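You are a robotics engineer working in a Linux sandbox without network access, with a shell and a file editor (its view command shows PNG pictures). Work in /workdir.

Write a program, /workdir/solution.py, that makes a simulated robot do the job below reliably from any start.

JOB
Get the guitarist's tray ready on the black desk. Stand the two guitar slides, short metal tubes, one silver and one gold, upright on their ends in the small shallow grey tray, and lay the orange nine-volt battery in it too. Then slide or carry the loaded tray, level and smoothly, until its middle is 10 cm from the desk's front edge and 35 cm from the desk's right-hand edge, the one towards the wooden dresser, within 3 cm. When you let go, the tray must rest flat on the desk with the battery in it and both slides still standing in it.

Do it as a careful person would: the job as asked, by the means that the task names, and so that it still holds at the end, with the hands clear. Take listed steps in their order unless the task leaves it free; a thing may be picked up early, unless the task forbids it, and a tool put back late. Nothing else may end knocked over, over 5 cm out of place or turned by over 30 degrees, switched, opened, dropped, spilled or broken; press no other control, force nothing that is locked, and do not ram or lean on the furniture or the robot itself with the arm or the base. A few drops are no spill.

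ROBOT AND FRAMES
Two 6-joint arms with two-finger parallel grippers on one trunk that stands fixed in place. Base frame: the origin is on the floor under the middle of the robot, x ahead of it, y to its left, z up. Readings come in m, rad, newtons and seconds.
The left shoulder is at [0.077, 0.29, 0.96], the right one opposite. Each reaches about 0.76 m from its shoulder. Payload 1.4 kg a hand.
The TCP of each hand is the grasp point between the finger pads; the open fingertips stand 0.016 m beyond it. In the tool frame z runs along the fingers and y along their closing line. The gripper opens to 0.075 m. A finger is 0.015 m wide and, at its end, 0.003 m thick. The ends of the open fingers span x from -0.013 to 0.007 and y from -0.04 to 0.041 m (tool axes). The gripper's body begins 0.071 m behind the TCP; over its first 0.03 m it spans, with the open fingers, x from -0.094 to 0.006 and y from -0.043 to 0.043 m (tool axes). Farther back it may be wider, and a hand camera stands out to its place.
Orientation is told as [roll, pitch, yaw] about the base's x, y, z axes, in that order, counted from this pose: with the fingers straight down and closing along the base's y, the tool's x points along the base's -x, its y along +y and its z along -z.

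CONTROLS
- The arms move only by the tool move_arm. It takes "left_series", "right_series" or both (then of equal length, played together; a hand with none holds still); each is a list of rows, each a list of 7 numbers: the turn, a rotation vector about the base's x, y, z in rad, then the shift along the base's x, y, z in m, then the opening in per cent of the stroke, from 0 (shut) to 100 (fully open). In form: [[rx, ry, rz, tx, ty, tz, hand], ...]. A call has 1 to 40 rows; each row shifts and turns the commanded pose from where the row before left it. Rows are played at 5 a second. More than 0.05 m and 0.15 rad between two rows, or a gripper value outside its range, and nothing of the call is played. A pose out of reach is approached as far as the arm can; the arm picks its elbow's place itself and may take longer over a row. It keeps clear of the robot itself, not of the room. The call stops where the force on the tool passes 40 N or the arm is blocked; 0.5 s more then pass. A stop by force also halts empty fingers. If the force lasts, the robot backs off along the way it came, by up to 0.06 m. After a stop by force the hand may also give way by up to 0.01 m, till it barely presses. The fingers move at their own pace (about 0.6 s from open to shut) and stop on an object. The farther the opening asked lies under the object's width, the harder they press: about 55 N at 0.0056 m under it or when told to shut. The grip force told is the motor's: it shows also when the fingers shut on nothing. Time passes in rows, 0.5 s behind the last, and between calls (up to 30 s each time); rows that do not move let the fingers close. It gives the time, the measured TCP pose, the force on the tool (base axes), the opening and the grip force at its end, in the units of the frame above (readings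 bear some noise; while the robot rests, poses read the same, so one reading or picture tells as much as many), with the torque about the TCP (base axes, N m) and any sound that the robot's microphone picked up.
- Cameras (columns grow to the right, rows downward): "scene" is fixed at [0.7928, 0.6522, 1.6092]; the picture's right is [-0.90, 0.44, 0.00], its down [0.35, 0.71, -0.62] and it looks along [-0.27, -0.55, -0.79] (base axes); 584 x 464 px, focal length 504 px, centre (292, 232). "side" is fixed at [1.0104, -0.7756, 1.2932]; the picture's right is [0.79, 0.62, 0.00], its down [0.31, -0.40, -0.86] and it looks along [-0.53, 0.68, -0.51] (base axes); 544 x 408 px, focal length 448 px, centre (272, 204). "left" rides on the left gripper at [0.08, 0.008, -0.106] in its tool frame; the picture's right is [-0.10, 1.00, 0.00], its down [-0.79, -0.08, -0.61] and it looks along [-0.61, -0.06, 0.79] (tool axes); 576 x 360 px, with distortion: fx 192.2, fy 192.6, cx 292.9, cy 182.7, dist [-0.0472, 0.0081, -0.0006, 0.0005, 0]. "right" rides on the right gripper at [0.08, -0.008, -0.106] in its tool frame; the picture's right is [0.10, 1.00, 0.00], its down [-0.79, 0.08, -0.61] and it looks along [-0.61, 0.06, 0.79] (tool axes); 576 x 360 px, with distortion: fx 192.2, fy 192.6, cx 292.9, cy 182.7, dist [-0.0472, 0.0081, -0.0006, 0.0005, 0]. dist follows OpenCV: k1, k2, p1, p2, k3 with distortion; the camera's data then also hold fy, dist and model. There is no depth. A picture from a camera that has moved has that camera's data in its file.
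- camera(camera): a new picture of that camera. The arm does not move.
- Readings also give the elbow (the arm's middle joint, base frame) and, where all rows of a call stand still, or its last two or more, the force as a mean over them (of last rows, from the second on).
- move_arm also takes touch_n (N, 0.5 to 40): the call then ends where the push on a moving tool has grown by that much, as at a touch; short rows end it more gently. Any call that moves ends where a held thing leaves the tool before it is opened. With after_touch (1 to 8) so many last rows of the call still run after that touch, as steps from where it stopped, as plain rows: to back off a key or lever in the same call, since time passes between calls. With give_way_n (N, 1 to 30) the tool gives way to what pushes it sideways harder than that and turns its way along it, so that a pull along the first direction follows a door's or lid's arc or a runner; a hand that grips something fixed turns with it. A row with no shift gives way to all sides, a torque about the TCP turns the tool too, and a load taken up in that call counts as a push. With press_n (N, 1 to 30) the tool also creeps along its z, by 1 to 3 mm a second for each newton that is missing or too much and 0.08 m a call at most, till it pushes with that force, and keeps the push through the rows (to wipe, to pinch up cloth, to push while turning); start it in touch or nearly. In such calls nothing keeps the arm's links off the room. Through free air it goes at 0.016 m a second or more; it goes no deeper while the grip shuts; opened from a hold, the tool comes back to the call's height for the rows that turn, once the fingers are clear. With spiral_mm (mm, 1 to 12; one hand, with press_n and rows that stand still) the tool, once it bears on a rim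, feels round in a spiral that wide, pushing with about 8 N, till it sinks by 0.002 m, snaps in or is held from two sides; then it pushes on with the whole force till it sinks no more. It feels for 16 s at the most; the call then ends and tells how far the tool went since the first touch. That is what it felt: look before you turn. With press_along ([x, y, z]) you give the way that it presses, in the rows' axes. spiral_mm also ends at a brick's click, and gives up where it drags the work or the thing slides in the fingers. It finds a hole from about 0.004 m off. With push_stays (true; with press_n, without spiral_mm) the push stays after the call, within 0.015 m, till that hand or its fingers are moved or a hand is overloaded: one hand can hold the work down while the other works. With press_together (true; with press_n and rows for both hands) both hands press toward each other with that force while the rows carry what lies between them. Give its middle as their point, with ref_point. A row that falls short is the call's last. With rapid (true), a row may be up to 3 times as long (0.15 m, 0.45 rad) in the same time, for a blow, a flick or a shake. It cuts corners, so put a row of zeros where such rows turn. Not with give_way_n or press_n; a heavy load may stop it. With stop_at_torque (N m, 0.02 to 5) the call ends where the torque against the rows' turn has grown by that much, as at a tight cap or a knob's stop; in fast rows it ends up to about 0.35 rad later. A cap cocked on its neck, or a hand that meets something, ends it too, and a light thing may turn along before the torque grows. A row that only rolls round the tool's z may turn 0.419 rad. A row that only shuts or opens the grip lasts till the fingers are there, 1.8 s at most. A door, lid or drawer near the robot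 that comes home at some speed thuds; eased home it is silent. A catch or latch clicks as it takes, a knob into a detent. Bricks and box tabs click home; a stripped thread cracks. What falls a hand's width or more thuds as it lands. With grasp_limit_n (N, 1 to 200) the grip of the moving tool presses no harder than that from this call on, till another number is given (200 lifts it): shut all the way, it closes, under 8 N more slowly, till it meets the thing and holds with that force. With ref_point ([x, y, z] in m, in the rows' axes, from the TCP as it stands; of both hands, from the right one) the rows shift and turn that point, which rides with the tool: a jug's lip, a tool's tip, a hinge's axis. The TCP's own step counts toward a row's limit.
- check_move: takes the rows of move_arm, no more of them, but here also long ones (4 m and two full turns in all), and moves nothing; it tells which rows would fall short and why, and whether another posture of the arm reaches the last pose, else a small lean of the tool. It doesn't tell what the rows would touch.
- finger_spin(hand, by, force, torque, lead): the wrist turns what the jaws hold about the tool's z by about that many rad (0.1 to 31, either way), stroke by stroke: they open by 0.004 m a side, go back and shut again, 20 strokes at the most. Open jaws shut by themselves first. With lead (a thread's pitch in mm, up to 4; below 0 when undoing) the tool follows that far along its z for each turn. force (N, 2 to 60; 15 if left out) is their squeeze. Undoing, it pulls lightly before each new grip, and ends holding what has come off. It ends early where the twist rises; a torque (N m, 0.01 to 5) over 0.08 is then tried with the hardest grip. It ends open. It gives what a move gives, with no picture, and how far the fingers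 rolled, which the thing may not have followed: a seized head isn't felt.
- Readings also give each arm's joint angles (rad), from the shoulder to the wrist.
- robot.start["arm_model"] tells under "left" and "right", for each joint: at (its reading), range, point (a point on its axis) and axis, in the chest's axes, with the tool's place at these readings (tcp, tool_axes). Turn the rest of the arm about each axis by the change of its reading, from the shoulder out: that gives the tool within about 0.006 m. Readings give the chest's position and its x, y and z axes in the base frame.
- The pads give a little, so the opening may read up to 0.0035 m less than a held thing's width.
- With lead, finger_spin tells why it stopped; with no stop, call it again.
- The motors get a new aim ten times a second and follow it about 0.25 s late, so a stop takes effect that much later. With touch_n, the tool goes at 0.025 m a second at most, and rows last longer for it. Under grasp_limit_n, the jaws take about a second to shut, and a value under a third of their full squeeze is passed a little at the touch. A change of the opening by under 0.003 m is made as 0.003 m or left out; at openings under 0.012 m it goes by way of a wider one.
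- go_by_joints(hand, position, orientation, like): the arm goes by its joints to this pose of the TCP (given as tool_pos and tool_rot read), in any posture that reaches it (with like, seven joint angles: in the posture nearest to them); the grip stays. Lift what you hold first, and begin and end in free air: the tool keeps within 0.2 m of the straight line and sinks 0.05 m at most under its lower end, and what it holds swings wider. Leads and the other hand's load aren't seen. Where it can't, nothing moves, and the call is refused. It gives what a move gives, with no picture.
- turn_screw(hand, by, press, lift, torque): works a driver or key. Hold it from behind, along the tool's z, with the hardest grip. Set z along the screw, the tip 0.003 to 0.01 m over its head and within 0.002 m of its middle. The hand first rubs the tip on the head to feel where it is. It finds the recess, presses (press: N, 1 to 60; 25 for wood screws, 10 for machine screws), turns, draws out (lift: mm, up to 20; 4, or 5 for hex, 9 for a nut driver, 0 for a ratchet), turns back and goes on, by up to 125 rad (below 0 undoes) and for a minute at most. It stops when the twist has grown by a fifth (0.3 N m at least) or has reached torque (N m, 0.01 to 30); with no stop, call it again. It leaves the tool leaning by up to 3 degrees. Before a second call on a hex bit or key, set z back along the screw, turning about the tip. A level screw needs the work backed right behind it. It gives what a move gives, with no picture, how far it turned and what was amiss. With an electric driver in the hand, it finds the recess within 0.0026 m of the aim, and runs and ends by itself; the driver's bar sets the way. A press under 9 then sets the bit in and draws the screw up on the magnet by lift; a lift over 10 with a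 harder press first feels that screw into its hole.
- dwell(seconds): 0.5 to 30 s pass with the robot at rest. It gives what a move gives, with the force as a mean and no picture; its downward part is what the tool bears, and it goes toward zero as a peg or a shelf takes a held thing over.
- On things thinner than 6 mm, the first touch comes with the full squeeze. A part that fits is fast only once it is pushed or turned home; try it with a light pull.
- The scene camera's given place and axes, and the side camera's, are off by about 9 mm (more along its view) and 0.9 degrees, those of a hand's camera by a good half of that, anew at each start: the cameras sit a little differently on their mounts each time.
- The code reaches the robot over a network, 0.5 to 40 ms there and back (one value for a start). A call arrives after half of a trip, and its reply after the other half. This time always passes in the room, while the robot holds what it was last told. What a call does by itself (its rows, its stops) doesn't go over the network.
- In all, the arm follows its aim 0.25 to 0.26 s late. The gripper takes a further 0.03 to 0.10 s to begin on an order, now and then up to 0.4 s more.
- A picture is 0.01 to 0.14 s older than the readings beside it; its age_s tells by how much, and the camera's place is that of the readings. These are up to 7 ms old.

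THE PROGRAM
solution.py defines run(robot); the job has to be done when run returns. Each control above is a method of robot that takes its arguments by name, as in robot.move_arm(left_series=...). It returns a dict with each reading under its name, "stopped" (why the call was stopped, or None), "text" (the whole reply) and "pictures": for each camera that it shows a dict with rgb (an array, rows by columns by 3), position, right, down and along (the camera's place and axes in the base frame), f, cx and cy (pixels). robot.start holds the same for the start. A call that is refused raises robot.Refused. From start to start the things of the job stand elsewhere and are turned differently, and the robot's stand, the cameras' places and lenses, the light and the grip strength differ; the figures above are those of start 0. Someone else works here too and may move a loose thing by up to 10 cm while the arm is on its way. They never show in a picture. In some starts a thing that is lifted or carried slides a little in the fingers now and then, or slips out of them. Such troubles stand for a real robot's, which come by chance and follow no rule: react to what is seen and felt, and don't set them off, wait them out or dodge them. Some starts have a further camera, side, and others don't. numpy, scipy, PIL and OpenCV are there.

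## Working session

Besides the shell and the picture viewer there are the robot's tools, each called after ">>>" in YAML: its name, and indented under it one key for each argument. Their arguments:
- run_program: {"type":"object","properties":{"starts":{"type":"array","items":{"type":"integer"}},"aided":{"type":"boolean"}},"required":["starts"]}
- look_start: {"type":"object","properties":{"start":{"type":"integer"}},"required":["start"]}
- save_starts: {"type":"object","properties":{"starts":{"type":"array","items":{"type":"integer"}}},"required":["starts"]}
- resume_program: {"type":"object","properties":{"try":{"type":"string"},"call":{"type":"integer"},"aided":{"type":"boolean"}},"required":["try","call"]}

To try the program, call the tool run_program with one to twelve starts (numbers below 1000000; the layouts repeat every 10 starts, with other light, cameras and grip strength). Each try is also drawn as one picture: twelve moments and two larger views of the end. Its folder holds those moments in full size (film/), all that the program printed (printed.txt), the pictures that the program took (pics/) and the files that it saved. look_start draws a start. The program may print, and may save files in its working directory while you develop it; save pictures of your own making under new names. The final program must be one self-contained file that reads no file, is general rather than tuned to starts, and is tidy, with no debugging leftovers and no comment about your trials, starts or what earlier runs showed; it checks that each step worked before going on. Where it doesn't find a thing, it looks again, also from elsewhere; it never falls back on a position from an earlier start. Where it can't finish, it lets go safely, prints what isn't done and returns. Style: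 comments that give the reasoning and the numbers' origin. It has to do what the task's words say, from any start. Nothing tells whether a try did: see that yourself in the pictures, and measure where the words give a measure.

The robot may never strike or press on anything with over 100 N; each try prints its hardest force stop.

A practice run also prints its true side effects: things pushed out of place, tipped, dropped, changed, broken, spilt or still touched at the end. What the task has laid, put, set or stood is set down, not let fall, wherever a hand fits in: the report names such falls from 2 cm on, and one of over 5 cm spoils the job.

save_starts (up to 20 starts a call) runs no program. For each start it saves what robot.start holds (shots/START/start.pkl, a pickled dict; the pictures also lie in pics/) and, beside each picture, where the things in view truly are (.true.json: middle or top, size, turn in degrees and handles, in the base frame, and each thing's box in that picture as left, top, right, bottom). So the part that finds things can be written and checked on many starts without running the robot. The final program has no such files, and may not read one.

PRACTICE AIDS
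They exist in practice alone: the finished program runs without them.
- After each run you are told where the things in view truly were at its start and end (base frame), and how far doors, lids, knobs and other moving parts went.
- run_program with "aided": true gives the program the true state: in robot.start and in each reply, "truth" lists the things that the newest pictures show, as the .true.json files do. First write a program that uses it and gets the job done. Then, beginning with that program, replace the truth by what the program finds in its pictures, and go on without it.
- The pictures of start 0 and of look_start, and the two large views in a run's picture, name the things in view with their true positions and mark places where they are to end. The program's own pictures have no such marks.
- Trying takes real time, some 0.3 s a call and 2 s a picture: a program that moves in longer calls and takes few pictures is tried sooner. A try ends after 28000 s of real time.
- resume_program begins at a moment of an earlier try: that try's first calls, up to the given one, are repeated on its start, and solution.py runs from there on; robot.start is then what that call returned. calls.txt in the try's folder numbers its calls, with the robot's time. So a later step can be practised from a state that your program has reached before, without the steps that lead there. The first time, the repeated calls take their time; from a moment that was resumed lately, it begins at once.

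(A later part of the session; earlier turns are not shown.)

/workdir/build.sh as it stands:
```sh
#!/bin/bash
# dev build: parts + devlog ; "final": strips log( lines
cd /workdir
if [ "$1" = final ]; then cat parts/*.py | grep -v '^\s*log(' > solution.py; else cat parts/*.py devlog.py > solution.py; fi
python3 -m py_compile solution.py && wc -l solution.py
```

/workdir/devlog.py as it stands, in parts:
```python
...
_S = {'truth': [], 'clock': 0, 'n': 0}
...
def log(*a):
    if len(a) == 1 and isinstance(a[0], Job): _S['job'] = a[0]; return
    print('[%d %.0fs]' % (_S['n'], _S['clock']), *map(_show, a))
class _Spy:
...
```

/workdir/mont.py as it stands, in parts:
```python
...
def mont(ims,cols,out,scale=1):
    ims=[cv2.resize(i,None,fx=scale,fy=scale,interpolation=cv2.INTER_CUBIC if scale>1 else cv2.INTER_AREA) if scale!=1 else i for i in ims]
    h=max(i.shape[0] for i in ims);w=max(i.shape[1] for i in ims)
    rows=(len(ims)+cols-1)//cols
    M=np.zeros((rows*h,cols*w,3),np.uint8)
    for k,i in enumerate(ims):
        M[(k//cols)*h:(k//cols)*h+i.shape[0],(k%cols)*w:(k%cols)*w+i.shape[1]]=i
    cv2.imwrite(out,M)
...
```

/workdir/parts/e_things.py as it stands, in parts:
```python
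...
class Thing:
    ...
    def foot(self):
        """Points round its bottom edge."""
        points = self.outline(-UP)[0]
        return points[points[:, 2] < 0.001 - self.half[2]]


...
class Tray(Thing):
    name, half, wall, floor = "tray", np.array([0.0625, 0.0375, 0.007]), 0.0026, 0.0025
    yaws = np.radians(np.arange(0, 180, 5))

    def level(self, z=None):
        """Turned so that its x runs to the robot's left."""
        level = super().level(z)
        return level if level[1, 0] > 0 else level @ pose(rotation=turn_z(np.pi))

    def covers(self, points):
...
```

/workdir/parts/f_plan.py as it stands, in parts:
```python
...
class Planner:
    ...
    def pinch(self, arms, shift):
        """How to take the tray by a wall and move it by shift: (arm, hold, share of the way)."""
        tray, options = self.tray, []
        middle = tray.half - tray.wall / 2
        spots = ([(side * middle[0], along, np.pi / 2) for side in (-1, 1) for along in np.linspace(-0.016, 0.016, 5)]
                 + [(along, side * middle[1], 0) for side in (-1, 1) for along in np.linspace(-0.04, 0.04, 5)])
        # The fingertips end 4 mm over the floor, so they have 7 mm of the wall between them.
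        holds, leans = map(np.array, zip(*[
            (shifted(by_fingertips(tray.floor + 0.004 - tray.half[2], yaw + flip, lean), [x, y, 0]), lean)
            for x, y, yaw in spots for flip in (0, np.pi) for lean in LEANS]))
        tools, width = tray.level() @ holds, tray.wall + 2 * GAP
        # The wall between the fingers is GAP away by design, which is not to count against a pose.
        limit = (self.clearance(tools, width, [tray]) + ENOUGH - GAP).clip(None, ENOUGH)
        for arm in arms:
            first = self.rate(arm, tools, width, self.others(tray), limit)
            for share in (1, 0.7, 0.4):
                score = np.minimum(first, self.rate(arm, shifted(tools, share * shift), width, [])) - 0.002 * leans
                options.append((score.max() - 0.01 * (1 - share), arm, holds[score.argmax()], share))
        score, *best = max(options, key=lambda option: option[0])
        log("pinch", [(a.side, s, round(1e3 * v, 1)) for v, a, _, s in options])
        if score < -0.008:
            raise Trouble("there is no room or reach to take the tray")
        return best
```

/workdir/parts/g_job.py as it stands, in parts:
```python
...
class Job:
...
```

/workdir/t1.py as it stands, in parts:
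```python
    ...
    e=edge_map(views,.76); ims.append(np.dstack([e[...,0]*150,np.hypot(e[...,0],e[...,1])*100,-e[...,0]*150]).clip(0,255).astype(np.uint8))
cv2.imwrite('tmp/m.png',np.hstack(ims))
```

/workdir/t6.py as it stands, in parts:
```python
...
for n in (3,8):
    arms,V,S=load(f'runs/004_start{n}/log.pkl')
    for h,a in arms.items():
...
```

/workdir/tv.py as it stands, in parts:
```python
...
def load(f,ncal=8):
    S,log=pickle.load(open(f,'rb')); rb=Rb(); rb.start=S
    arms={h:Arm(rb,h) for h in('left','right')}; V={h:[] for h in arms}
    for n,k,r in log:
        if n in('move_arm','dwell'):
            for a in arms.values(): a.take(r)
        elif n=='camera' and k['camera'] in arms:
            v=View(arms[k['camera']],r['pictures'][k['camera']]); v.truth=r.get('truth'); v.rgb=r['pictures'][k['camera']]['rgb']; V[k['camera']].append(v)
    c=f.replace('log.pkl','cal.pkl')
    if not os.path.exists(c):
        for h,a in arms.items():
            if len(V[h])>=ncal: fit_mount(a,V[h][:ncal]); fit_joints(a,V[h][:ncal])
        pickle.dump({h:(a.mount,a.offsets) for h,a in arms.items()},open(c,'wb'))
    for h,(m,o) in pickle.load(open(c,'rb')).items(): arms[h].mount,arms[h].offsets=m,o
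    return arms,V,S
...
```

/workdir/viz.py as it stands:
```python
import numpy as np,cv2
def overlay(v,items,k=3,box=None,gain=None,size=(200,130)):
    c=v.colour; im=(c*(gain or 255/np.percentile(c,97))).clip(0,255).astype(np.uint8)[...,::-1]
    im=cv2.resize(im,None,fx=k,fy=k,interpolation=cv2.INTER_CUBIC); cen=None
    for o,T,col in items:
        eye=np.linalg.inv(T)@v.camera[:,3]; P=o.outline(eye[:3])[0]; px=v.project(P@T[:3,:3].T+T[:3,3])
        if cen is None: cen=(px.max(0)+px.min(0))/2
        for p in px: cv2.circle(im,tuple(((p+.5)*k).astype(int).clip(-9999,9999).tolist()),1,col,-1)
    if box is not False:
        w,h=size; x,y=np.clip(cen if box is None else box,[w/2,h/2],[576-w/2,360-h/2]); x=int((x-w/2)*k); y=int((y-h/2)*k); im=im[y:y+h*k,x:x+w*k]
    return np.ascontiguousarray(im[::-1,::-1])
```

>>> run_program:
  starts: [3]
  aided: true

```text
start 3: the program crashed; ended at 40 s after 34 calls; force stops 0; side effects: none; picture: runs/006_start3/film.png
truly, at the start (base frame, m): guitar slide middle [0.555, 0.094, 0.785], turned -159.0 degrees; cell tray middle [0.555, -0.005, 0.767], turned -90.0 degrees; guitar slide middle [0.56, 0.214, 0.785], turned -104.0 degrees; nine volt battery middle [0.541, 0.277, 0.768], turned -146.0 degrees; desk top top [0.545, -0.015, 0.76], turned -90.0 degrees; acoustic guitar low e tuning peg middle [0.31, -0.494, 1.045], turned to 0.0 degrees (shut -720.0, open 720.0); acoustic guitar a string tuning peg middle [0.319, -0.498, 1.084], turned to 0.0 degrees (shut -720.0, open 720.0); acoustic guitar d string tuning peg middle [0.329, -0.503, 1.124], turned to 0.0 degrees (shut -720.0, open 720.0)
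truly, at the end (base frame, m): guitar slide middle [0.555, 0.094, 0.785], turned -159.0 degrees; cell tray middle [0.555, -0.005, 0.767], turned -90.0 degrees; guitar slide middle [0.56, 0.214, 0.785], turned -104.0 degrees; nine volt battery middle [0.541, 0.277, 0.768], turned -146.0 degrees; desk top top [0.545, -0.015, 0.76], turned -90.0 degrees; acoustic guitar low e tuning peg middle [0.31, -0.494, 1.045], turned to 0.0 degrees (shut -720.0, open 720.0); acoustic guitar a string tuning peg middle [0.319, -0.498, 1.084], turned to 0.0 degrees (shut -720.0, open 720.0); acoustic guitar d string tuning peg middle [0.329, -0.503, 1.124], turned to 0.0 degrees (shut -720.0, open 720.0); fader controller record button middle [0.722, -0.221, 0.799], slid to -0.0 (shut 0.0, open 0.002); fader controller play button middle [0.711, -0.189, 0.798], slid to -0.0 (shut 0.0, open 0.002); fader controller rewind button middle [0.718, -0.156, 0.799], slid to -0.0 (shut 0.0, open 0.002); computer mouse middle [0.745, -0.432, 0.777], turned -82.0 degrees; fader controller marker button middle [0.758, -0.212, 0.803], slid to -0.0 (shut 0.0, open 0.002); fader controller stop button middle [0.757, -0.175, 0.803], slid to -0.0 (shut 0.0, open 0.002); click fader middle [0.705, -0.09, 0.802], slid to -0.0 (shut 0.0, open 0.1); master fader middle [0.778, -0.112, 0.809], slid to 0.072 (shut 0.0, open 0.1)
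truly, parts that move: acoustic guitar low e tuning peg turns from -720 (shut) to 720 (open) degrees: 0 at the start, 0 to 0 on the way, 0 at the end; acoustic guitar a string tuning peg turns from -720 (shut) to 720 (open) degrees: 0 at the start, 0 to 0 on the way, 0 at the end; acoustic guitar d string tuning peg turns from -720 (shut) to 720 (open) degrees: 0 at the start, 0 to 0 on the way, 0 at the end; fader controller play button slides from 0 (shut) to 2 (open) mm: -0 at the start, -0 to -0 on the way, -0 at the end; fader controller record button slides from 0 (shut) to 2 (open) mm: -0 at the start, -0 to -0 on the way, -0 at the end; fader controller rewind button slides from 0 (shut) to 2 (open) mm: -0 at the start, -0 to -0 on the way, -0 at the end; click fader slides from 0 (shut) to 100 (open) mm: -0 at the start, -0 to -0 on the way, -0 at the end; fader controller new button slides from 0 (shut) to 2 (open) mm: -0 at the start, -0 to -0 on the way, -0 at the end
[17 20s] calib left 1.08 (721, 1642) [ 0.  -0.2 -0.   0.4 -0.3 -0.7]
[34 40s] calib right 0.99 (1032, 1681) [ 0.  -0.1  0.1  3.1  0.6 -0.4]
[34 40s] desk [ 0.46  -0.59   0.753] 1.0 0.81
cpu 13.4
Traceback (most recent call last):
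  File "solution.py", line 1142, in run
    _run(spy)
    ~~~~^^^^^
  File "solution.py", line 1104, in run
    job.work()
    ~~~~~~~~^^
  File "solution.py", line 1083, in work
    self.survey()
    ~~~~~~~~~~~^^
  File "solution.py", line 864, in survey
    self.find(thing, views)
    ~~~~~~~~~^^^^^^^^^^^^^^
  File "solution.py", line 895, in find
    if sample(view.free, view.project(apply(guess, thing.foot)[None])).mean() > 0.8]
       ~~~~~~^^^^^^^^^^^^^^^^^^^^^^^^^^^^^^^^^^^^^^^^^^^^^^^^^^^^^^^^^
  File "solution.py", line 101, in sample
    flat = pixels.reshape(-1, pixels.shape[-2], 2).astype(np.float32)
           ~~~~~~~~~~~~~~^^^^^^^^^^^^^^^^^^^^^^^^^
ValueError: cannot reshape array of size 0 into shape (0,2)
```

```bash
cd /workdir; python3 - <<'EOF'
s=open('/workdir/parts/e_things.py').read()
s=s.replace("return points[points[:, 2] < 0.001 - self.half[2]]","return points[points[:, 2] < points[:, 2].min() + 0.001]")
open('/workdir/parts/e_things.py','w').write(s)
EOF
./build.sh
```

```text
1146 solution.py
```

>>> run_program:
  starts: [3]
  aided: true

```text
start 3: the program ran to its end; ended at 227 s after 169 calls; force stops 0; side effects: none; picture: runs/007_start3/film.png
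truly, at the start (base frame, m): guitar slide middle [0.555, 0.094, 0.785], turned -159.0 degrees; cell tray middle [0.555, -0.005, 0.767], turned -90.0 degrees; guitar slide middle [0.56, 0.214, 0.785], turned -104.0 degrees; nine volt battery middle [0.541, 0.277, 0.768], turned -146.0 degrees; desk top top [0.545, -0.015, 0.76], turned -90.0 degrees; acoustic guitar low e tuning peg middle [0.31, -0.494, 1.045], turned to 0.0 degrees (shut -720.0, open 720.0); acoustic guitar a string tuning peg middle [0.319, -0.498, 1.084], turned to 0.0 degrees (shut -720.0, open 720.0); acoustic guitar d string tuning peg middle [0.329, -0.503, 1.124], turned to 0.0 degrees (shut -720.0, open 720.0)
truly, at the end (base frame, m): guitar slide middle [0.565, -0.277, 0.789], turned -170.0 degrees; cell tray middle [0.557, -0.233, 0.767], turned -89.0 degrees; guitar slide middle [0.548, -0.252, 0.789], turned -149.0 degrees; nine volt battery middle [0.562, -0.209, 0.772], turned 156.0 degrees; desk top top [0.545, -0.015, 0.76], turned -90.0 degrees; acoustic guitar low e tuning peg middle [0.31, -0.494, 1.045], turned to 0.0 degrees (shut -720.0, open 720.0); acoustic guitar a string tuning peg middle [0.319, -0.498, 1.084], turned to 0.0 degrees (shut -720.0, open 720.0); acoustic guitar d string tuning peg middle [0.329, -0.503, 1.124], turned to 0.0 degrees (shut -720.0, open 720.0); fader controller play button middle [0.711, -0.189, 0.798], slid to -0.0 (shut 0.0, open 0.002); fader controller record button middle [0.722, -0.221, 0.799], slid to -0.0 (shut 0.0, open 0.002); fader controller rewind button middle [0.718, -0.156, 0.799], slid to -0.0 (shut 0.0, open 0.002); click fader middle [0.705, -0.09, 0.802], slid to -0.0 (shut 0.0, open 0.1)
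truly, parts that move: acoustic guitar low e tuning peg turns from -720 (shut) to 720 (open) degrees: 0 at the start, 0 to 0 on the way, 0 at the end; acoustic guitar a string tuning peg turns from -720 (shut) to 720 (open) degrees: 0 at the start, 0 to 0 on the way, 0 at the end; acoustic guitar d string tuning peg turns from -720 (shut) to 720 (open) degrees: 0 at the start, 0 to 0 on the way, 0 at the end; fader controller play button slides from 0 (shut) to 2 (open) mm: -0 at the start, -0 to -0 on the way, -0 at the end; fader controller record button slides from 0 (shut) to 2 (open) mm: -0 at the start, -0 to -0 on the way, -0 at the end; fader controller rewind button slides from 0 (shut) to 2 (open) mm: -0 at the start, -0 to -0 on the way, -0 at the end; click fader slides from 0 (shut) to 100 (open) mm: -0 at the start, -0 to -0 on the way, -0 at the end; fader controller new button slides from 0 (shut) to 2 (open) mm: -0 at the start, -0 to -0 on the way, -0 at the end
-8 763|90) err(1 -3 -4) tilt 0 0.97 0.68
[138 180s] see slide(565 -53 782|-36) err(3 -4 -7) tilt 0 0.81 0.06
[138 180s] see slide(551 -27 780|-60) err(4 -9 -9) tilt 0 0.97 0.48
[138 180s] close_in 1.6 arm [0.1 0.4 1.1]
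[140 183s] lower [1.4 0.1 0.4]
[142 185s] lowered [-2.9  1.8 -3.8] battery(562 17 768|-24) err(2 -3 -5) tilt 1
[146 190s] see tray(556 -8 760|91) err(1 -3 -7) tilt 0 0.93 0.81
[146 190s] see slide(565 -55 782|-36) err(3 -6 -7) tilt 0 0.82 0.72
[146 190s] see slide(548 -29 782|-60) err(2 -5 -7) tilt 0 0.98 1.00
[146 190s] see battery(562 15 765|-25) err(2 -5 -7) tilt 0 1.20 1.00
[146 190s] pinch [('left', 1, np.float64(-1000.3)), ('left', 0.7, np.float64(1.0)), ('left', 0.4, np.float64(0.2)), ('right', 1, np.float64(6.1)), ('right', 0.7, np.float64(3.1)), ('right', 0.4, np.float64(0.1))]
[153 203s] see tray(558 -7 763|90) err(3 -2 -4) tilt 0 0.93 0.78
[153 203s] see slide(565 -55 782|-36) err(3 -6 -7) tilt 0 0.65 0.78
[153 203s] see slide(549 -28 785|-60) err(3 -4 -4) tilt 0 0.87 1.00
[153 203s] see battery(566 16 766|-26) err(6 -4 -6) tilt 0 1.27 1.00
[153 203s] close_in 4.9 arm [-0.5  0.1  1.5]
[155 204s] see tray(557 -7 762|90) err(2 -2 -5) tilt 0 1.00 0.74
[155 204s] see slide(565 -55 782|-36) err(3 -6 -7) tilt 0 0.68 0.74
[155 204s] see slide(547 -27 784|-60) err(1 -3 -5) tilt 0 0.88 1.00
[155 204s] see battery(566 15 765|-27) err(6 -5 -7) tilt 0 1.31 1.00
[155 204s] close_in 2.2 arm [ 0.4 -0.  -1.3]
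[158 207s] see tray(554 -4 763|89) err(-1 1 -4) tilt 0 0.81 0.66
[158 207s] see slide(565 -55 782|-36) err(3 -6 -7) tilt 0 0.68 0.58
[158 207s] see slide(551 -28 786|-60) err(5 -4 -3) tilt 0 0.97 0.83
[158 207s] see battery(572 15 766|-26) err(12 -5 -6) tilt 0 1.24 0.60
[158 207s] close_in 3.5 arm [-0.9 -0.8 -0.2]
[161 209s] see tray(554 -3 763|89) err(-1 2 -4) tilt 0 0.81 0.68
[161 209s] see slide(563 -45 785|-36) err(1 4 -4) tilt 0 0.88 0.44
[161 209s] see slide(552 -28 786|-60) err(6 -4 -3) tilt 0 0.90 0.83
[161 209s] see battery(575 14 765|-26) err(15 -6 -7) tilt 0 1.11 0.61
[161 209s] close_in 1.2 arm [1.1 0.1 0.9]
[162 211s] grip tray(554 -3 763|89) err(-0 1 -4) tilt 0 width 2.3
[164 220s] dragged tray(558 -236 761|90) err(1 -3 -6) tilt 0 width 2.3
[168 224s] see tray(559 -234 760|90) err(2 -1 -7) tilt 0 1.08 0.78
[168 224s] see slide(565 -279 782|-35) err(0 -2 -7) tilt 0 0.89 0.64
[168 224s] see slide(550 -254 781|-59) err(2 -2 -8) tilt 0 0.97 1.00
[168 224s] see battery(570 -212 761|-25) err(8 -3 -11) tilt 0 1.17 1.00
Done.
cpu 22.5
```

View /workdir/runs/007_start3/film.png

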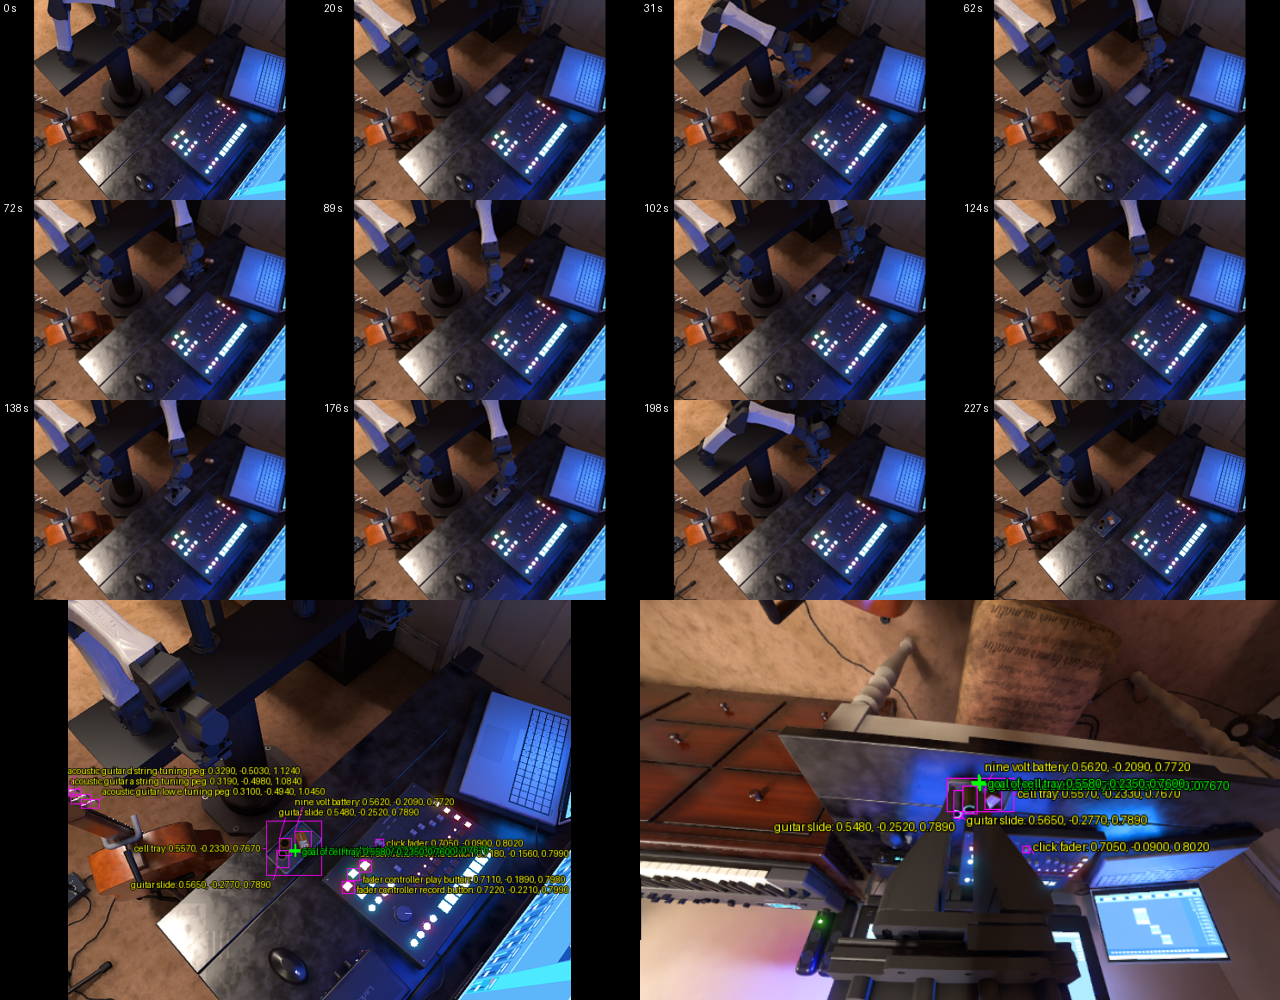

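```bash
cd /workdir; grep -v '\] see' runs/007_start3/printed.txt | cut -c1-150 | head -60
```

```text
[17 20s] calib left 1.08 (753, 1624) [ 0.  -0.2 -0.1  0.4 -0.4 -0.6]
[34 40s] calib right 1.00 (1014, 1755) [ 0.  -0.1  0.   3.2  0.6 -0.1]
[34 40s] desk [ 0.458 -0.59   0.752] 0.0 0.82
[34 40s] find tray(557 -9 760|89) err(2 -4 -7) tilt 0 1.02 16
[34 40s] find slide(557 95 779|0) err(2 1 -6) tilt 0 1.16 16
[34 40s] find slide(564 214 776|0) err(4 0 -9) tilt 0 1.05 16
[34 40s] find battery(546 279 760|32) err(5 2 -8) tilt 0 1.02 16
[34 40s] transfer slide direct 5.1 pick 6.4 put 6.1 right
[41 64s] close_in 4.6 arm [ 1.3 -0.   1.2]
[43 65s] close_in 1.2 arm [-0.8  0.3  0.5]
[46 68s] close_in 2.3 arm [ 0.4 -0.5 -0.7]
[48 69s] close_in 0.6 arm [-0.7  0.2  0.3]
[49 71s] grip slide(556 91 780|-24) err(1 -3 -5) tilt 0 width 23.7
[52 74s] held 0.92 0.59 [-0.8  0.2 -0. ]
[52 74s] put 7.7 [-39.  -3.]
[55 79s] held 0.85 0.59 [-0.3  0.3 -0.2]
[55 79s] close_in 2.5 arm [ 0.4 -1.  -0.8]
[60 83s] held 0.88 0.59 [-0.1 -0.1 -0.1]
[60 83s] close_in 2.7 arm [-0.9  0.4 -3.7]
[63 85s] held 0.85 0.59 [0.1 0.4 0.1]
[63 85s] close_in 1.1 arm [1.  0.6 0.4]
[65 88s] lower [0.1 0.2 0.5]
[67 90s] lowered [-2.5  1.9 -3.9] slide(562 -49 784|-36) err(1 -1 -5) tilt 1
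[71 95s] transfer slide direct 3.5 pick 6.7 put 3.5 left
[76 104s] close_in 2.6 arm [-0.1  0.4  0.1]
[79 105s] close_in 0.9 arm [-1.   0.   0.9]
[84 110s] close_in 3.5 arm [ 2.2 -1.   2.2]
[87 112s] close_in 1.8 arm [-0.6  1.1  0.7]
[88 114s] grip slide(562 214 781|-12) err(2 1 -4) tilt 0 width 24.3
[91 116s] held 1.12 0.58 [-0.4 -0.   0.4]
[91 116s] put 5.3 [-9. 12.]
[97 128s] held 1.04 0.59 [-0.2  0.7  0.3]
[97 128s] close_in 4.6 arm [-0.1 -1.4  0.6]
[102 132s] held 1.06 0.59 [ 0.  -0.1 -0. ]
[102 132s] close_in 3.0 arm [-0.4  1.  -1.9]
[106 135s] held 1.08 0.59 [-0.7  0.7  0.9]
[106 135s] close_in 2.0 arm [ 0.2 -0.3  0.6]
[107 136s] lower [ 1.1 -0.  -1.4]
[109 140s] lowered [-3.   1.5 -5.9] slide(546 -19 785|-60) err(-1 -1 -4) tilt 1
[113 144s] transfer battery direct 4.6 pick 7.4 put 4.6 left
[117 155s] close_in 2.6 arm [-1.1  0.7 -0.7]
[122 158s] close_in 2.3 arm [1.1 0.7 0.4]
[126 162s] close_in 2.2 arm [-1.1  0.   0.3]
[129 164s] close_in 1.5 arm [-0.1  0.6  0.8]
[130 166s] grip battery(546 281 761|35) err(4 5 -8) tilt 0 width 25.4
[132 168s] held 1.59 0.44 [-0.1 -0.4  1.4]
[132 168s] put 6.1 [27. -3.]
[136 179s] held 1.48 0.44 [-1.1  1.   0.5]
[136 179s] close_in 2.5 arm [ 0.6  0.3 -0.5]
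[138 180s] held 1.48 0.44 [-0.  0.  0.]
[138 180s] close_in 1.6 arm [0.1 0.4 1.1]
[140 183s] lower [1.4 0.1 0.4]
[142 185s] lowered [-2.9  1.8 -3.8] battery(562 17 768|-24) err(2 -3 -5) tilt 1
[146 190s] pinch [('left', 1, np.float64(-1000.3)), ('left', 0.7, np.float64(1.0)), ('left', 0.4, np.float64(0.2)), ('right', 1, np.float64(6.1)), ('r
[153 203s] close_in 4.9 arm [-0.5  0.1  1.5]
[155 204s] close_in 2.2 arm [ 0.4 -0.  -1.3]
[158 207s] close_in 3.5 arm [-0.9 -0.8 -0.2]
[161 209s] close_in 1.2 arm [1.1 0.1 0.9]
[162 211s] grip tray(554 -3 763|89) err(-0 1 -4) tilt 0 width 2.3
[164 220s] dragged tray(558 -236 761|90) err(1 -3 -6) tilt 0 width 2.3
```

```bash
cd /workdir; sed -i 's/0.007\]), 0.0026, 0.0025/0.007]), 0.0026, 0.004/' parts/e_things.py
python3 - <<'EOF'
s=open('/workdir/parts/f_plan.py').read()
s=s.replace("end 4 mm over the floor, so they have 7 mm","end 3 mm over the floor, so they have 7 mm").replace("tray.floor + 0.004 - tray.half[2], yaw","tray.floor + 0.003 - tray.half[2], yaw")
s=s.replace("round(1e3 * v, 1))","round(1e3 * float(v), 1))")
open('/workdir/parts/f_plan.py','w').write(s)
s=open('/workdir/devlog.py').read()
s=s.replace('''    print('[%d %.0fs]' % (_S['n'], _S['clock']), *map(_show, a))''','''    _S['out'].append(' '.join(['[%d %.0fs]' % (_S['n'], _S['clock']), *map(_show, a)]))
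def print(*a):
    import builtins; builtins.print(*a); log('PRINT', *a)
_look = Job.look
def _look2(self, arm):
    try: return _look(self, arm)
    finally: _S['looks'].append((_S['n'], arm.side, [(t.name, t.pose, t.lost) for t in self.things]))
Job.look = _look2''').replace("'n': 0}","'n': 0, 'out': [], 'looks': []}")
s+='''        _pickle.dump(_S['looks'], open('looks.pkl', 'wb')); open('dev.txt', 'w').write('\\n'.join(_S['out']) + '\\n')
'''
open('/workdir/devlog.py','w').write(s)
s=open('/workdir/tv.py').read()
s=s.replace("    for n,k,r in log:\n","    for idx,(n,k,r) in enumerate(log):\n").replace("v.truth=r.get('truth');","v.n=idx+1; v.truth=r.get('truth');")
s+='''log=lambda *a:None
'''
open('/workdir/tv.py','w').write(s)
EOF
cat > show.py <<'EOF'
# python3 show.py RUN n1 n2 ... : looks with fitted outlines (green) and truth (red)
from tv import *
from viz import overlay
from mont import mont
d=glob.glob(f'runs/{sys.argv[1]}*')[0]; arms,V,S=load(d+'/log.pkl'); L={n:t for n,_,t in pickle.load(open(d+'/looks.pkl','rb'))}
views={v.n:v for h in V for v in V[h]}; K={'slide':Slide,'tray':Tray,'battery':Battery}; ims=[]
ns=[n for a in sys.argv[2:] for n in ([int(a)] if ':' not in a else [n for n in sorted(views) if int(a.split(':')[0])<=n<=int(a.split(':')[1])])]
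for n in ns:
    v=views[n]; items=[(K[k](),p,(0,0,255) if lost else (0,255,0)) for k,p,lost in L.get(n,[]) if p is not None]
    im=overlay(v,items,2,box=(290,135),size=(310,210)); cv2.putText(im,str(n),(5,20),0,.7,(0,255,255),2); ims.append(im)
mont(ims,3,'tmp/m.png')
EOF
./build.sh
```

```text
1154 solution.py
```

>>> run_program:
  starts: [0,5,8]
  aided: true

```text
start 0: the program ran to its end; ended at 315 s after 238 calls; force stops 0; side effects: none; picture: runs/008_start0/film.png
truly, at the start (base frame, m): guitar slide middle [0.576, 0.049, 0.785], turned -177.0 degrees; cell tray middle [0.563, -0.114, 0.767], turned -90.0 degrees; guitar slide middle [0.558, 0.172, 0.785], turned -59.0 degrees; nine volt battery middle [0.559, 0.114, 0.768], turned 97.0 degrees; desk top top [0.545, -0.015, 0.76], turned -90.0 degrees; acoustic guitar low e tuning peg middle [0.31, -0.494, 1.045], turned to 0.0 degrees (shut -720.0, open 720.0); acoustic guitar a string tuning peg middle [0.319, -0.499, 1.084], turned to 0.0 degrees (shut -720.0, open 720.0); acoustic guitar d string tuning peg middle [0.329, -0.503, 1.124], turned to 0.0 degrees (shut -720.0, open 720.0)
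truly, at the end (base frame, m): guitar slide middle [0.571, -0.281, 0.789], turned 162.0 degrees; cell tray middle [0.553, -0.239, 0.767], turned -92.0 degrees; guitar slide middle [0.54, -0.232, 0.789], turned -93.0 degrees; nine volt battery middle [0.575, -0.227, 0.772], turned 87.0 degrees; desk top top [0.545, -0.015, 0.76], turned -90.0 degrees; acoustic guitar low e tuning peg middle [0.31, -0.494, 1.045], turned to 0.0 degrees (shut -720.0, open 720.0); acoustic guitar a string tuning peg middle [0.319, -0.499, 1.084], turned to 0.0 degrees (shut -720.0, open 720.0); acoustic guitar d string tuning peg middle [0.329, -0.503, 1.124], turned to 0.0 degrees (shut -720.0, open 720.0); fader controller play button middle [0.711, -0.189, 0.798], slid to -0.0 (shut 0.0, open 0.002); fader controller record button middle [0.722, -0.221, 0.799], slid to -0.0 (shut 0.0, open 0.002); fader controller rewind button middle [0.718, -0.156, 0.799], slid to -0.0 (shut 0.0, open 0.002); click fader middle [0.705, -0.091, 0.802], slid to -0.0 (shut 0.0, open 0.1)
truly, parts that move: acoustic guitar low e tuning peg turns from -720 (shut) to 720 (open) degrees: 0 at the start, 0 to 0 on the way, 0 at the end; acoustic guitar a string tuning peg turns from -720 (shut) to 720 (open) degrees: 0 at the start, 0 to 0 on the way, 0 at the end; acoustic guitar d string tuning peg turns from -720 (shut) to 720 (open) degrees: 0 at the start, 0 to 0 on the way, 0 at the end; fader controller play button slides from 0 (shut) to 2 (open) mm: -0 at the start, -0 to -0 on the way, -0 at the end; fader controller record button slides from 0 (shut) to 2 (open) mm: -0 at the start, -0 to -0 on the way, -0 at the end; fader controller rewind button slides from 0 (shut) to 2 (open) mm: -0 at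 the start, -0 to -0 on the way, -0 at the end; click fader slides from 0 (shut) to 100 (open) mm: -0 at the start, -0 to -0 on the way, -0 at the end; fader controller new button slides from 0 (shut) to 2 (open) mm: -0 at the start, -0 to -0 on the way, -0 at the end
the tray is no longer where it was
Done.
cpu 27.0

start 5: the program crashed; ended at 0 s after 1 calls; force stops 0; side effects: none; picture: runs/008_start5/film.png
truly, at the start (base frame, m): guitar slide middle [0.511, -0.009, 0.785], turned 51.0 degrees; cell tray middle [0.495, -0.135, 0.767], turned -90.0 degrees; guitar slide middle [0.512, 0.099, 0.785], turned 37.0 degrees; nine volt battery middle [0.501, 0.213, 0.768], turned -19.0 degrees; desk top top [0.495, -0.115, 0.76], turned -90.0 degrees; click fader middle [0.655, -0.191, 0.802], slid to -0.0 (shut 0.0, open 0.1); fader controller new button middle [0.69, -0.013, 0.802], slid to -0.0 (shut 0.0, open 0.002); desk pull-out board middle [0.64, -0.1, 0.717], slid to 0.0 (shut 0.0, open 0.26); fader controller rewind button middle [0.668, -0.256, 0.799], slid to -0.0 (shut 0.0, open 0.002); bass fader middle [0.698, -0.116, 0.807], slid to 0.045 (shut 0.0, open 0.1); fader controller play button middle [0.661, -0.289, 0.798], slid to -0.0 (shut 0.0, open 0.002); keys fader middle [0.702, -0.091, 0.807], slid to 0.05 (shut 0.0, open 0.1); fader controller loop button middle [0.719, -0.012, 0.805], slid to -0.0 (shut 0.0, open 0.002); echo fader middle [0.714, -0.164, 0.808], slid to 0.06 (shut 0.0, open 0.1); vocal fader middle [0.72, -0.041, 0.809], slid to 0.07 (shut 0.0, open 0.1)
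truly, at the end (base frame, m): guitar slide middle [0.511, -0.009, 0.785], turned 51.0 degrees; cell tray middle [0.495, -0.135, 0.767], turned -90.0 degrees; guitar slide middle [0.512, 0.099, 0.785], turned 37.0 degrees; nine volt battery middle [0.501, 0.213, 0.768], turned -19.0 degrees; desk top top [0.495, -0.115, 0.76], turned -90.0 degrees; click fader middle [0.655, -0.191, 0.802], slid to -0.0 (shut 0.0, open 0.1); fader controller new button middle [0.69, -0.013, 0.802], slid to -0.0 (shut 0.0, open 0.002); desk pull-out board middle [0.64, -0.1, 0.717], slid to 0.0 (shut 0.0, open 0.26); fader controller rewind button middle [0.668, -0.256, 0.799], slid to -0.0 (shut 0.0, open 0.002); bass fader middle [0.698, -0.116, 0.807], slid to 0.045 (shut 0.0, open 0.1); fader controller play button middle [0.661, -0.289, 0.798], slid to -0.0 (shut 0.0, open 0.002); keys fader middle [0.702, -0.091, 0.807], slid to 0.05 (shut 0.0, open 0.1); fader controller loop button middle [0.719, -0.012, 0.805], slid to -0.0 (shut 0.0, open 0.002); echo fader middle [0.714, -0.164, 0.808], slid to 0.06 (shut 0.0, open 0.1); vocal fader middle [0.72, -0.041, 0.809], slid to 0.07 (shut 0.0, open 0.1); guitar fader middle [0.716, -0.066, 0.809], slid to 0.065 (shut 0.0, open 0.1)
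truly, parts that move: click fader slides from 0 (shut) to 100 (open) mm: -0 at the start, -0 to -0 on the way, -0 at the end; fader controller new button slides from 0 (shut) to 2 (open) mm: -0 at the start, -0 to -0 on the way, -0 at the end; desk pull-out board slides from 0 (shut) to 260 (open) mm: 0 at the start, 0 to 0 on the way, 0 at the end; fader controller rewind button slides from 0 (shut) to 2 (open) mm: -0 at the start, -0 to -0 on the way, -0 at the end; bass fader slides from 0 (shut) to 100 (open) mm: 45 at the start, 45 to 45 on the way, 45 at the end; fader controller play button slides from 0 (shut) to 2 (open) mm: -0 at the start, -0 to -0 on the way, -0 at the end; keys fader slides from 0 (shut) to 100 (open) mm: 50 at the start, 50 to 50 on the way, 50 at the end; fader controller loop button slides from 0 (shut) to 2 (open) mm: -0 at the start, -0 to -0 on the way, -0 at the end
cpu 0.0
Traceback (most recent call last):
  File "solution.py", line 1149, in run
    _run(spy)
    ~~~~^^^^^
  File "solution.py", line 1104, in run
    job.work()
    ~~~~~~~~^^
  File "solution.py", line 1083, in work
    self.survey()
    ~~~~~~~~~~~^^
  File "solution.py", line 849, in survey
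    self.arms[1].go(lookout(self.arms[1], *REST))
    ~~~~~~~~~~~~~~~^^^^^^^^^^^^^^^^^^^^^^^^^^^^^^
  File "solution.py", line 400, in go
    self.glide(goal, speed)
    ~~~~~~~~~~^^^^^^^^^^^^^
  File "solution.py", line 393, in glide
    stopped = self.play(aims[first:first + 40])
  File "solution.py", line 374, in play
    reply = self.robot.move_arm(**{self.side + "_series": np.array(rows).tolist()}, **options)
  File "solution.py", line 1140, in call
    r = getattr(s._r, name)(**k); s.log.append((name, k, r)); _S['n'] += 1
Refused: 100.13333333333334 is not a number from 0 to 100

start 8: the program ran to its end; ended at 226 s after 166 calls; force stops 0; side effects: none; picture: runs/008_start8/film.png
truly, at the start (base frame, m): guitar slide middle [0.514, -0.003, 0.785], turned 102.0 degrees; cell tray middle [0.525, -0.183, 0.767], turned -90.0 degrees; guitar slide middle [0.508, 0.09, 0.785], turned 30.0 degrees; nine volt battery middle [0.444, 0.239, 0.768], turned -24.0 degrees; desk top top [0.495, -0.115, 0.76], turned -90.0 degrees; fader controller new button middle [0.69, -0.013, 0.802], slid to -0.0 (shut 0.0, open 0.002); click fader middle [0.655, -0.191, 0.802], slid to -0.0 (shut 0.0, open 0.1); acoustic guitar low e tuning peg middle [0.26, -0.594, 1.045], turned to 0.0 degrees (shut -720.0, open 720.0); fader controller loop button middle [0.719, -0.012, 0.805], slid to -0.0 (shut 0.0, open 0.002); fader controller rewind button middle [0.668, -0.256, 0.799], slid to -0.0 (shut 0.0, open 0.002); fader controller play button middle [0.661, -0.289, 0.798], slid to -0.0 (shut 0.0, open 0.002); acoustic guitar a string tuning peg middle [0.269, -0.599, 1.084], turned to 0.0 degrees (shut -720.0, open 720.0)
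truly, at the end (base frame, m): guitar slide middle [0.52, -0.374, 0.789], turned 85.0 degrees; cell tray middle [0.506, -0.334, 0.767], turned -90.0 degrees; guitar slide middle [0.495, -0.356, 0.789], turned -43.0 degrees; nine volt battery middle [0.514, -0.32, 0.772], turned -44.0 degrees; desk top top [0.495, -0.115, 0.76], turned -90.0 degrees; acoustic guitar low e tuning peg middle [0.26, -0.594, 1.045], turned to 0.0 degrees (shut -720.0, open 720.0); acoustic guitar a string tuning peg middle [0.269, -0.599, 1.084], turned to 0.0 degrees (shut -720.0, open 720.0); acoustic guitar d string tuning peg middle [0.279, -0.603, 1.124], turned to 0.0 degrees (shut -720.0, open 720.0); fader controller play button middle [0.661, -0.289, 0.798], slid to -0.0 (shut 0.0, open 0.002); click fader middle [0.655, -0.191, 0.802], slid to -0.0 (shut 0.0, open 0.1); fader controller rewind button middle [0.668, -0.256, 0.799], slid to -0.0 (shut 0.0, open 0.002); fader controller record button middle [0.672, -0.321, 0.799], slid to -0.0 (shut 0.0, open 0.002); fader controller stop button middle [0.707, -0.275, 0.803], slid to -0.0 (shut 0.0, open 0.002); fader controller marker button middle [0.708, -0.312, 0.803], slid to -0.0 (shut 0.0, open 0.002); echo fader middle [0.714, -0.164, 0.808], slid to 0.06 (shut 0.0, open 0.1); master fader middle [0.728, -0.213, 0.809], slid to 0.072 (shut 0.0, open 0.1)
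truly, parts that move: fader controller new button slides from 0 (shut) to 2 (open) mm: -0 at the start, -0 to -0 on the way, -0 at the end; click fader slides from 0 (shut) to 100 (open) mm: -0 at the start, -0 to -0 on the way, -0 at the end; acoustic guitar low e tuning peg turns from -720 (shut) to 720 (open) degrees: 0 at the start, 0 to 0 on the way, 0 at the end; fader controller loop button slides from 0 (shut) to 2 (open) mm: -0 at the start, -0 to -0 on the way, -0 at the end; fader controller rewind button slides from 0 (shut) to 2 (open) mm: -0 at the start, -0 to -0 on the way, -0 at the end; fader controller play button slides from 0 (shut) to 2 (open) mm: -0 at the start, -0 to -0 on the way, -0 at the end; acoustic guitar a string tuning peg turns from -720 (shut) to 720 (open) degrees: 0 at the start, 0 to 0 on the way, 0 at the end; acoustic guitar d string tuning peg turns from -720 (shut) to 720 (open) degrees: 0 at the start, 0 to 0 on the way, 0 at the end
Done.
cpu 21.3
```

```bash
cd /workdir && wc -l parts/*.py && cat build.sh
```

```text
   84 parts/a_base.py
  115 parts/b_view.py
   70 parts/c_calib.py
  151 parts/d_arm.py
  224 parts/e_things.py
  172 parts/f_plan.py
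  292 parts/g_job.py
 1108 total
#!/bin/bash
# dev build: parts + devlog ; "final": strips log( lines
cd /workdir
if [ "$1" = final ]; then cat parts/*.py | grep -v '^\s*log(' > solution.py; else cat parts/*.py devlog.py > solution.py; fi
python3 -m py_compile solution.py && wc -l solution.py
```

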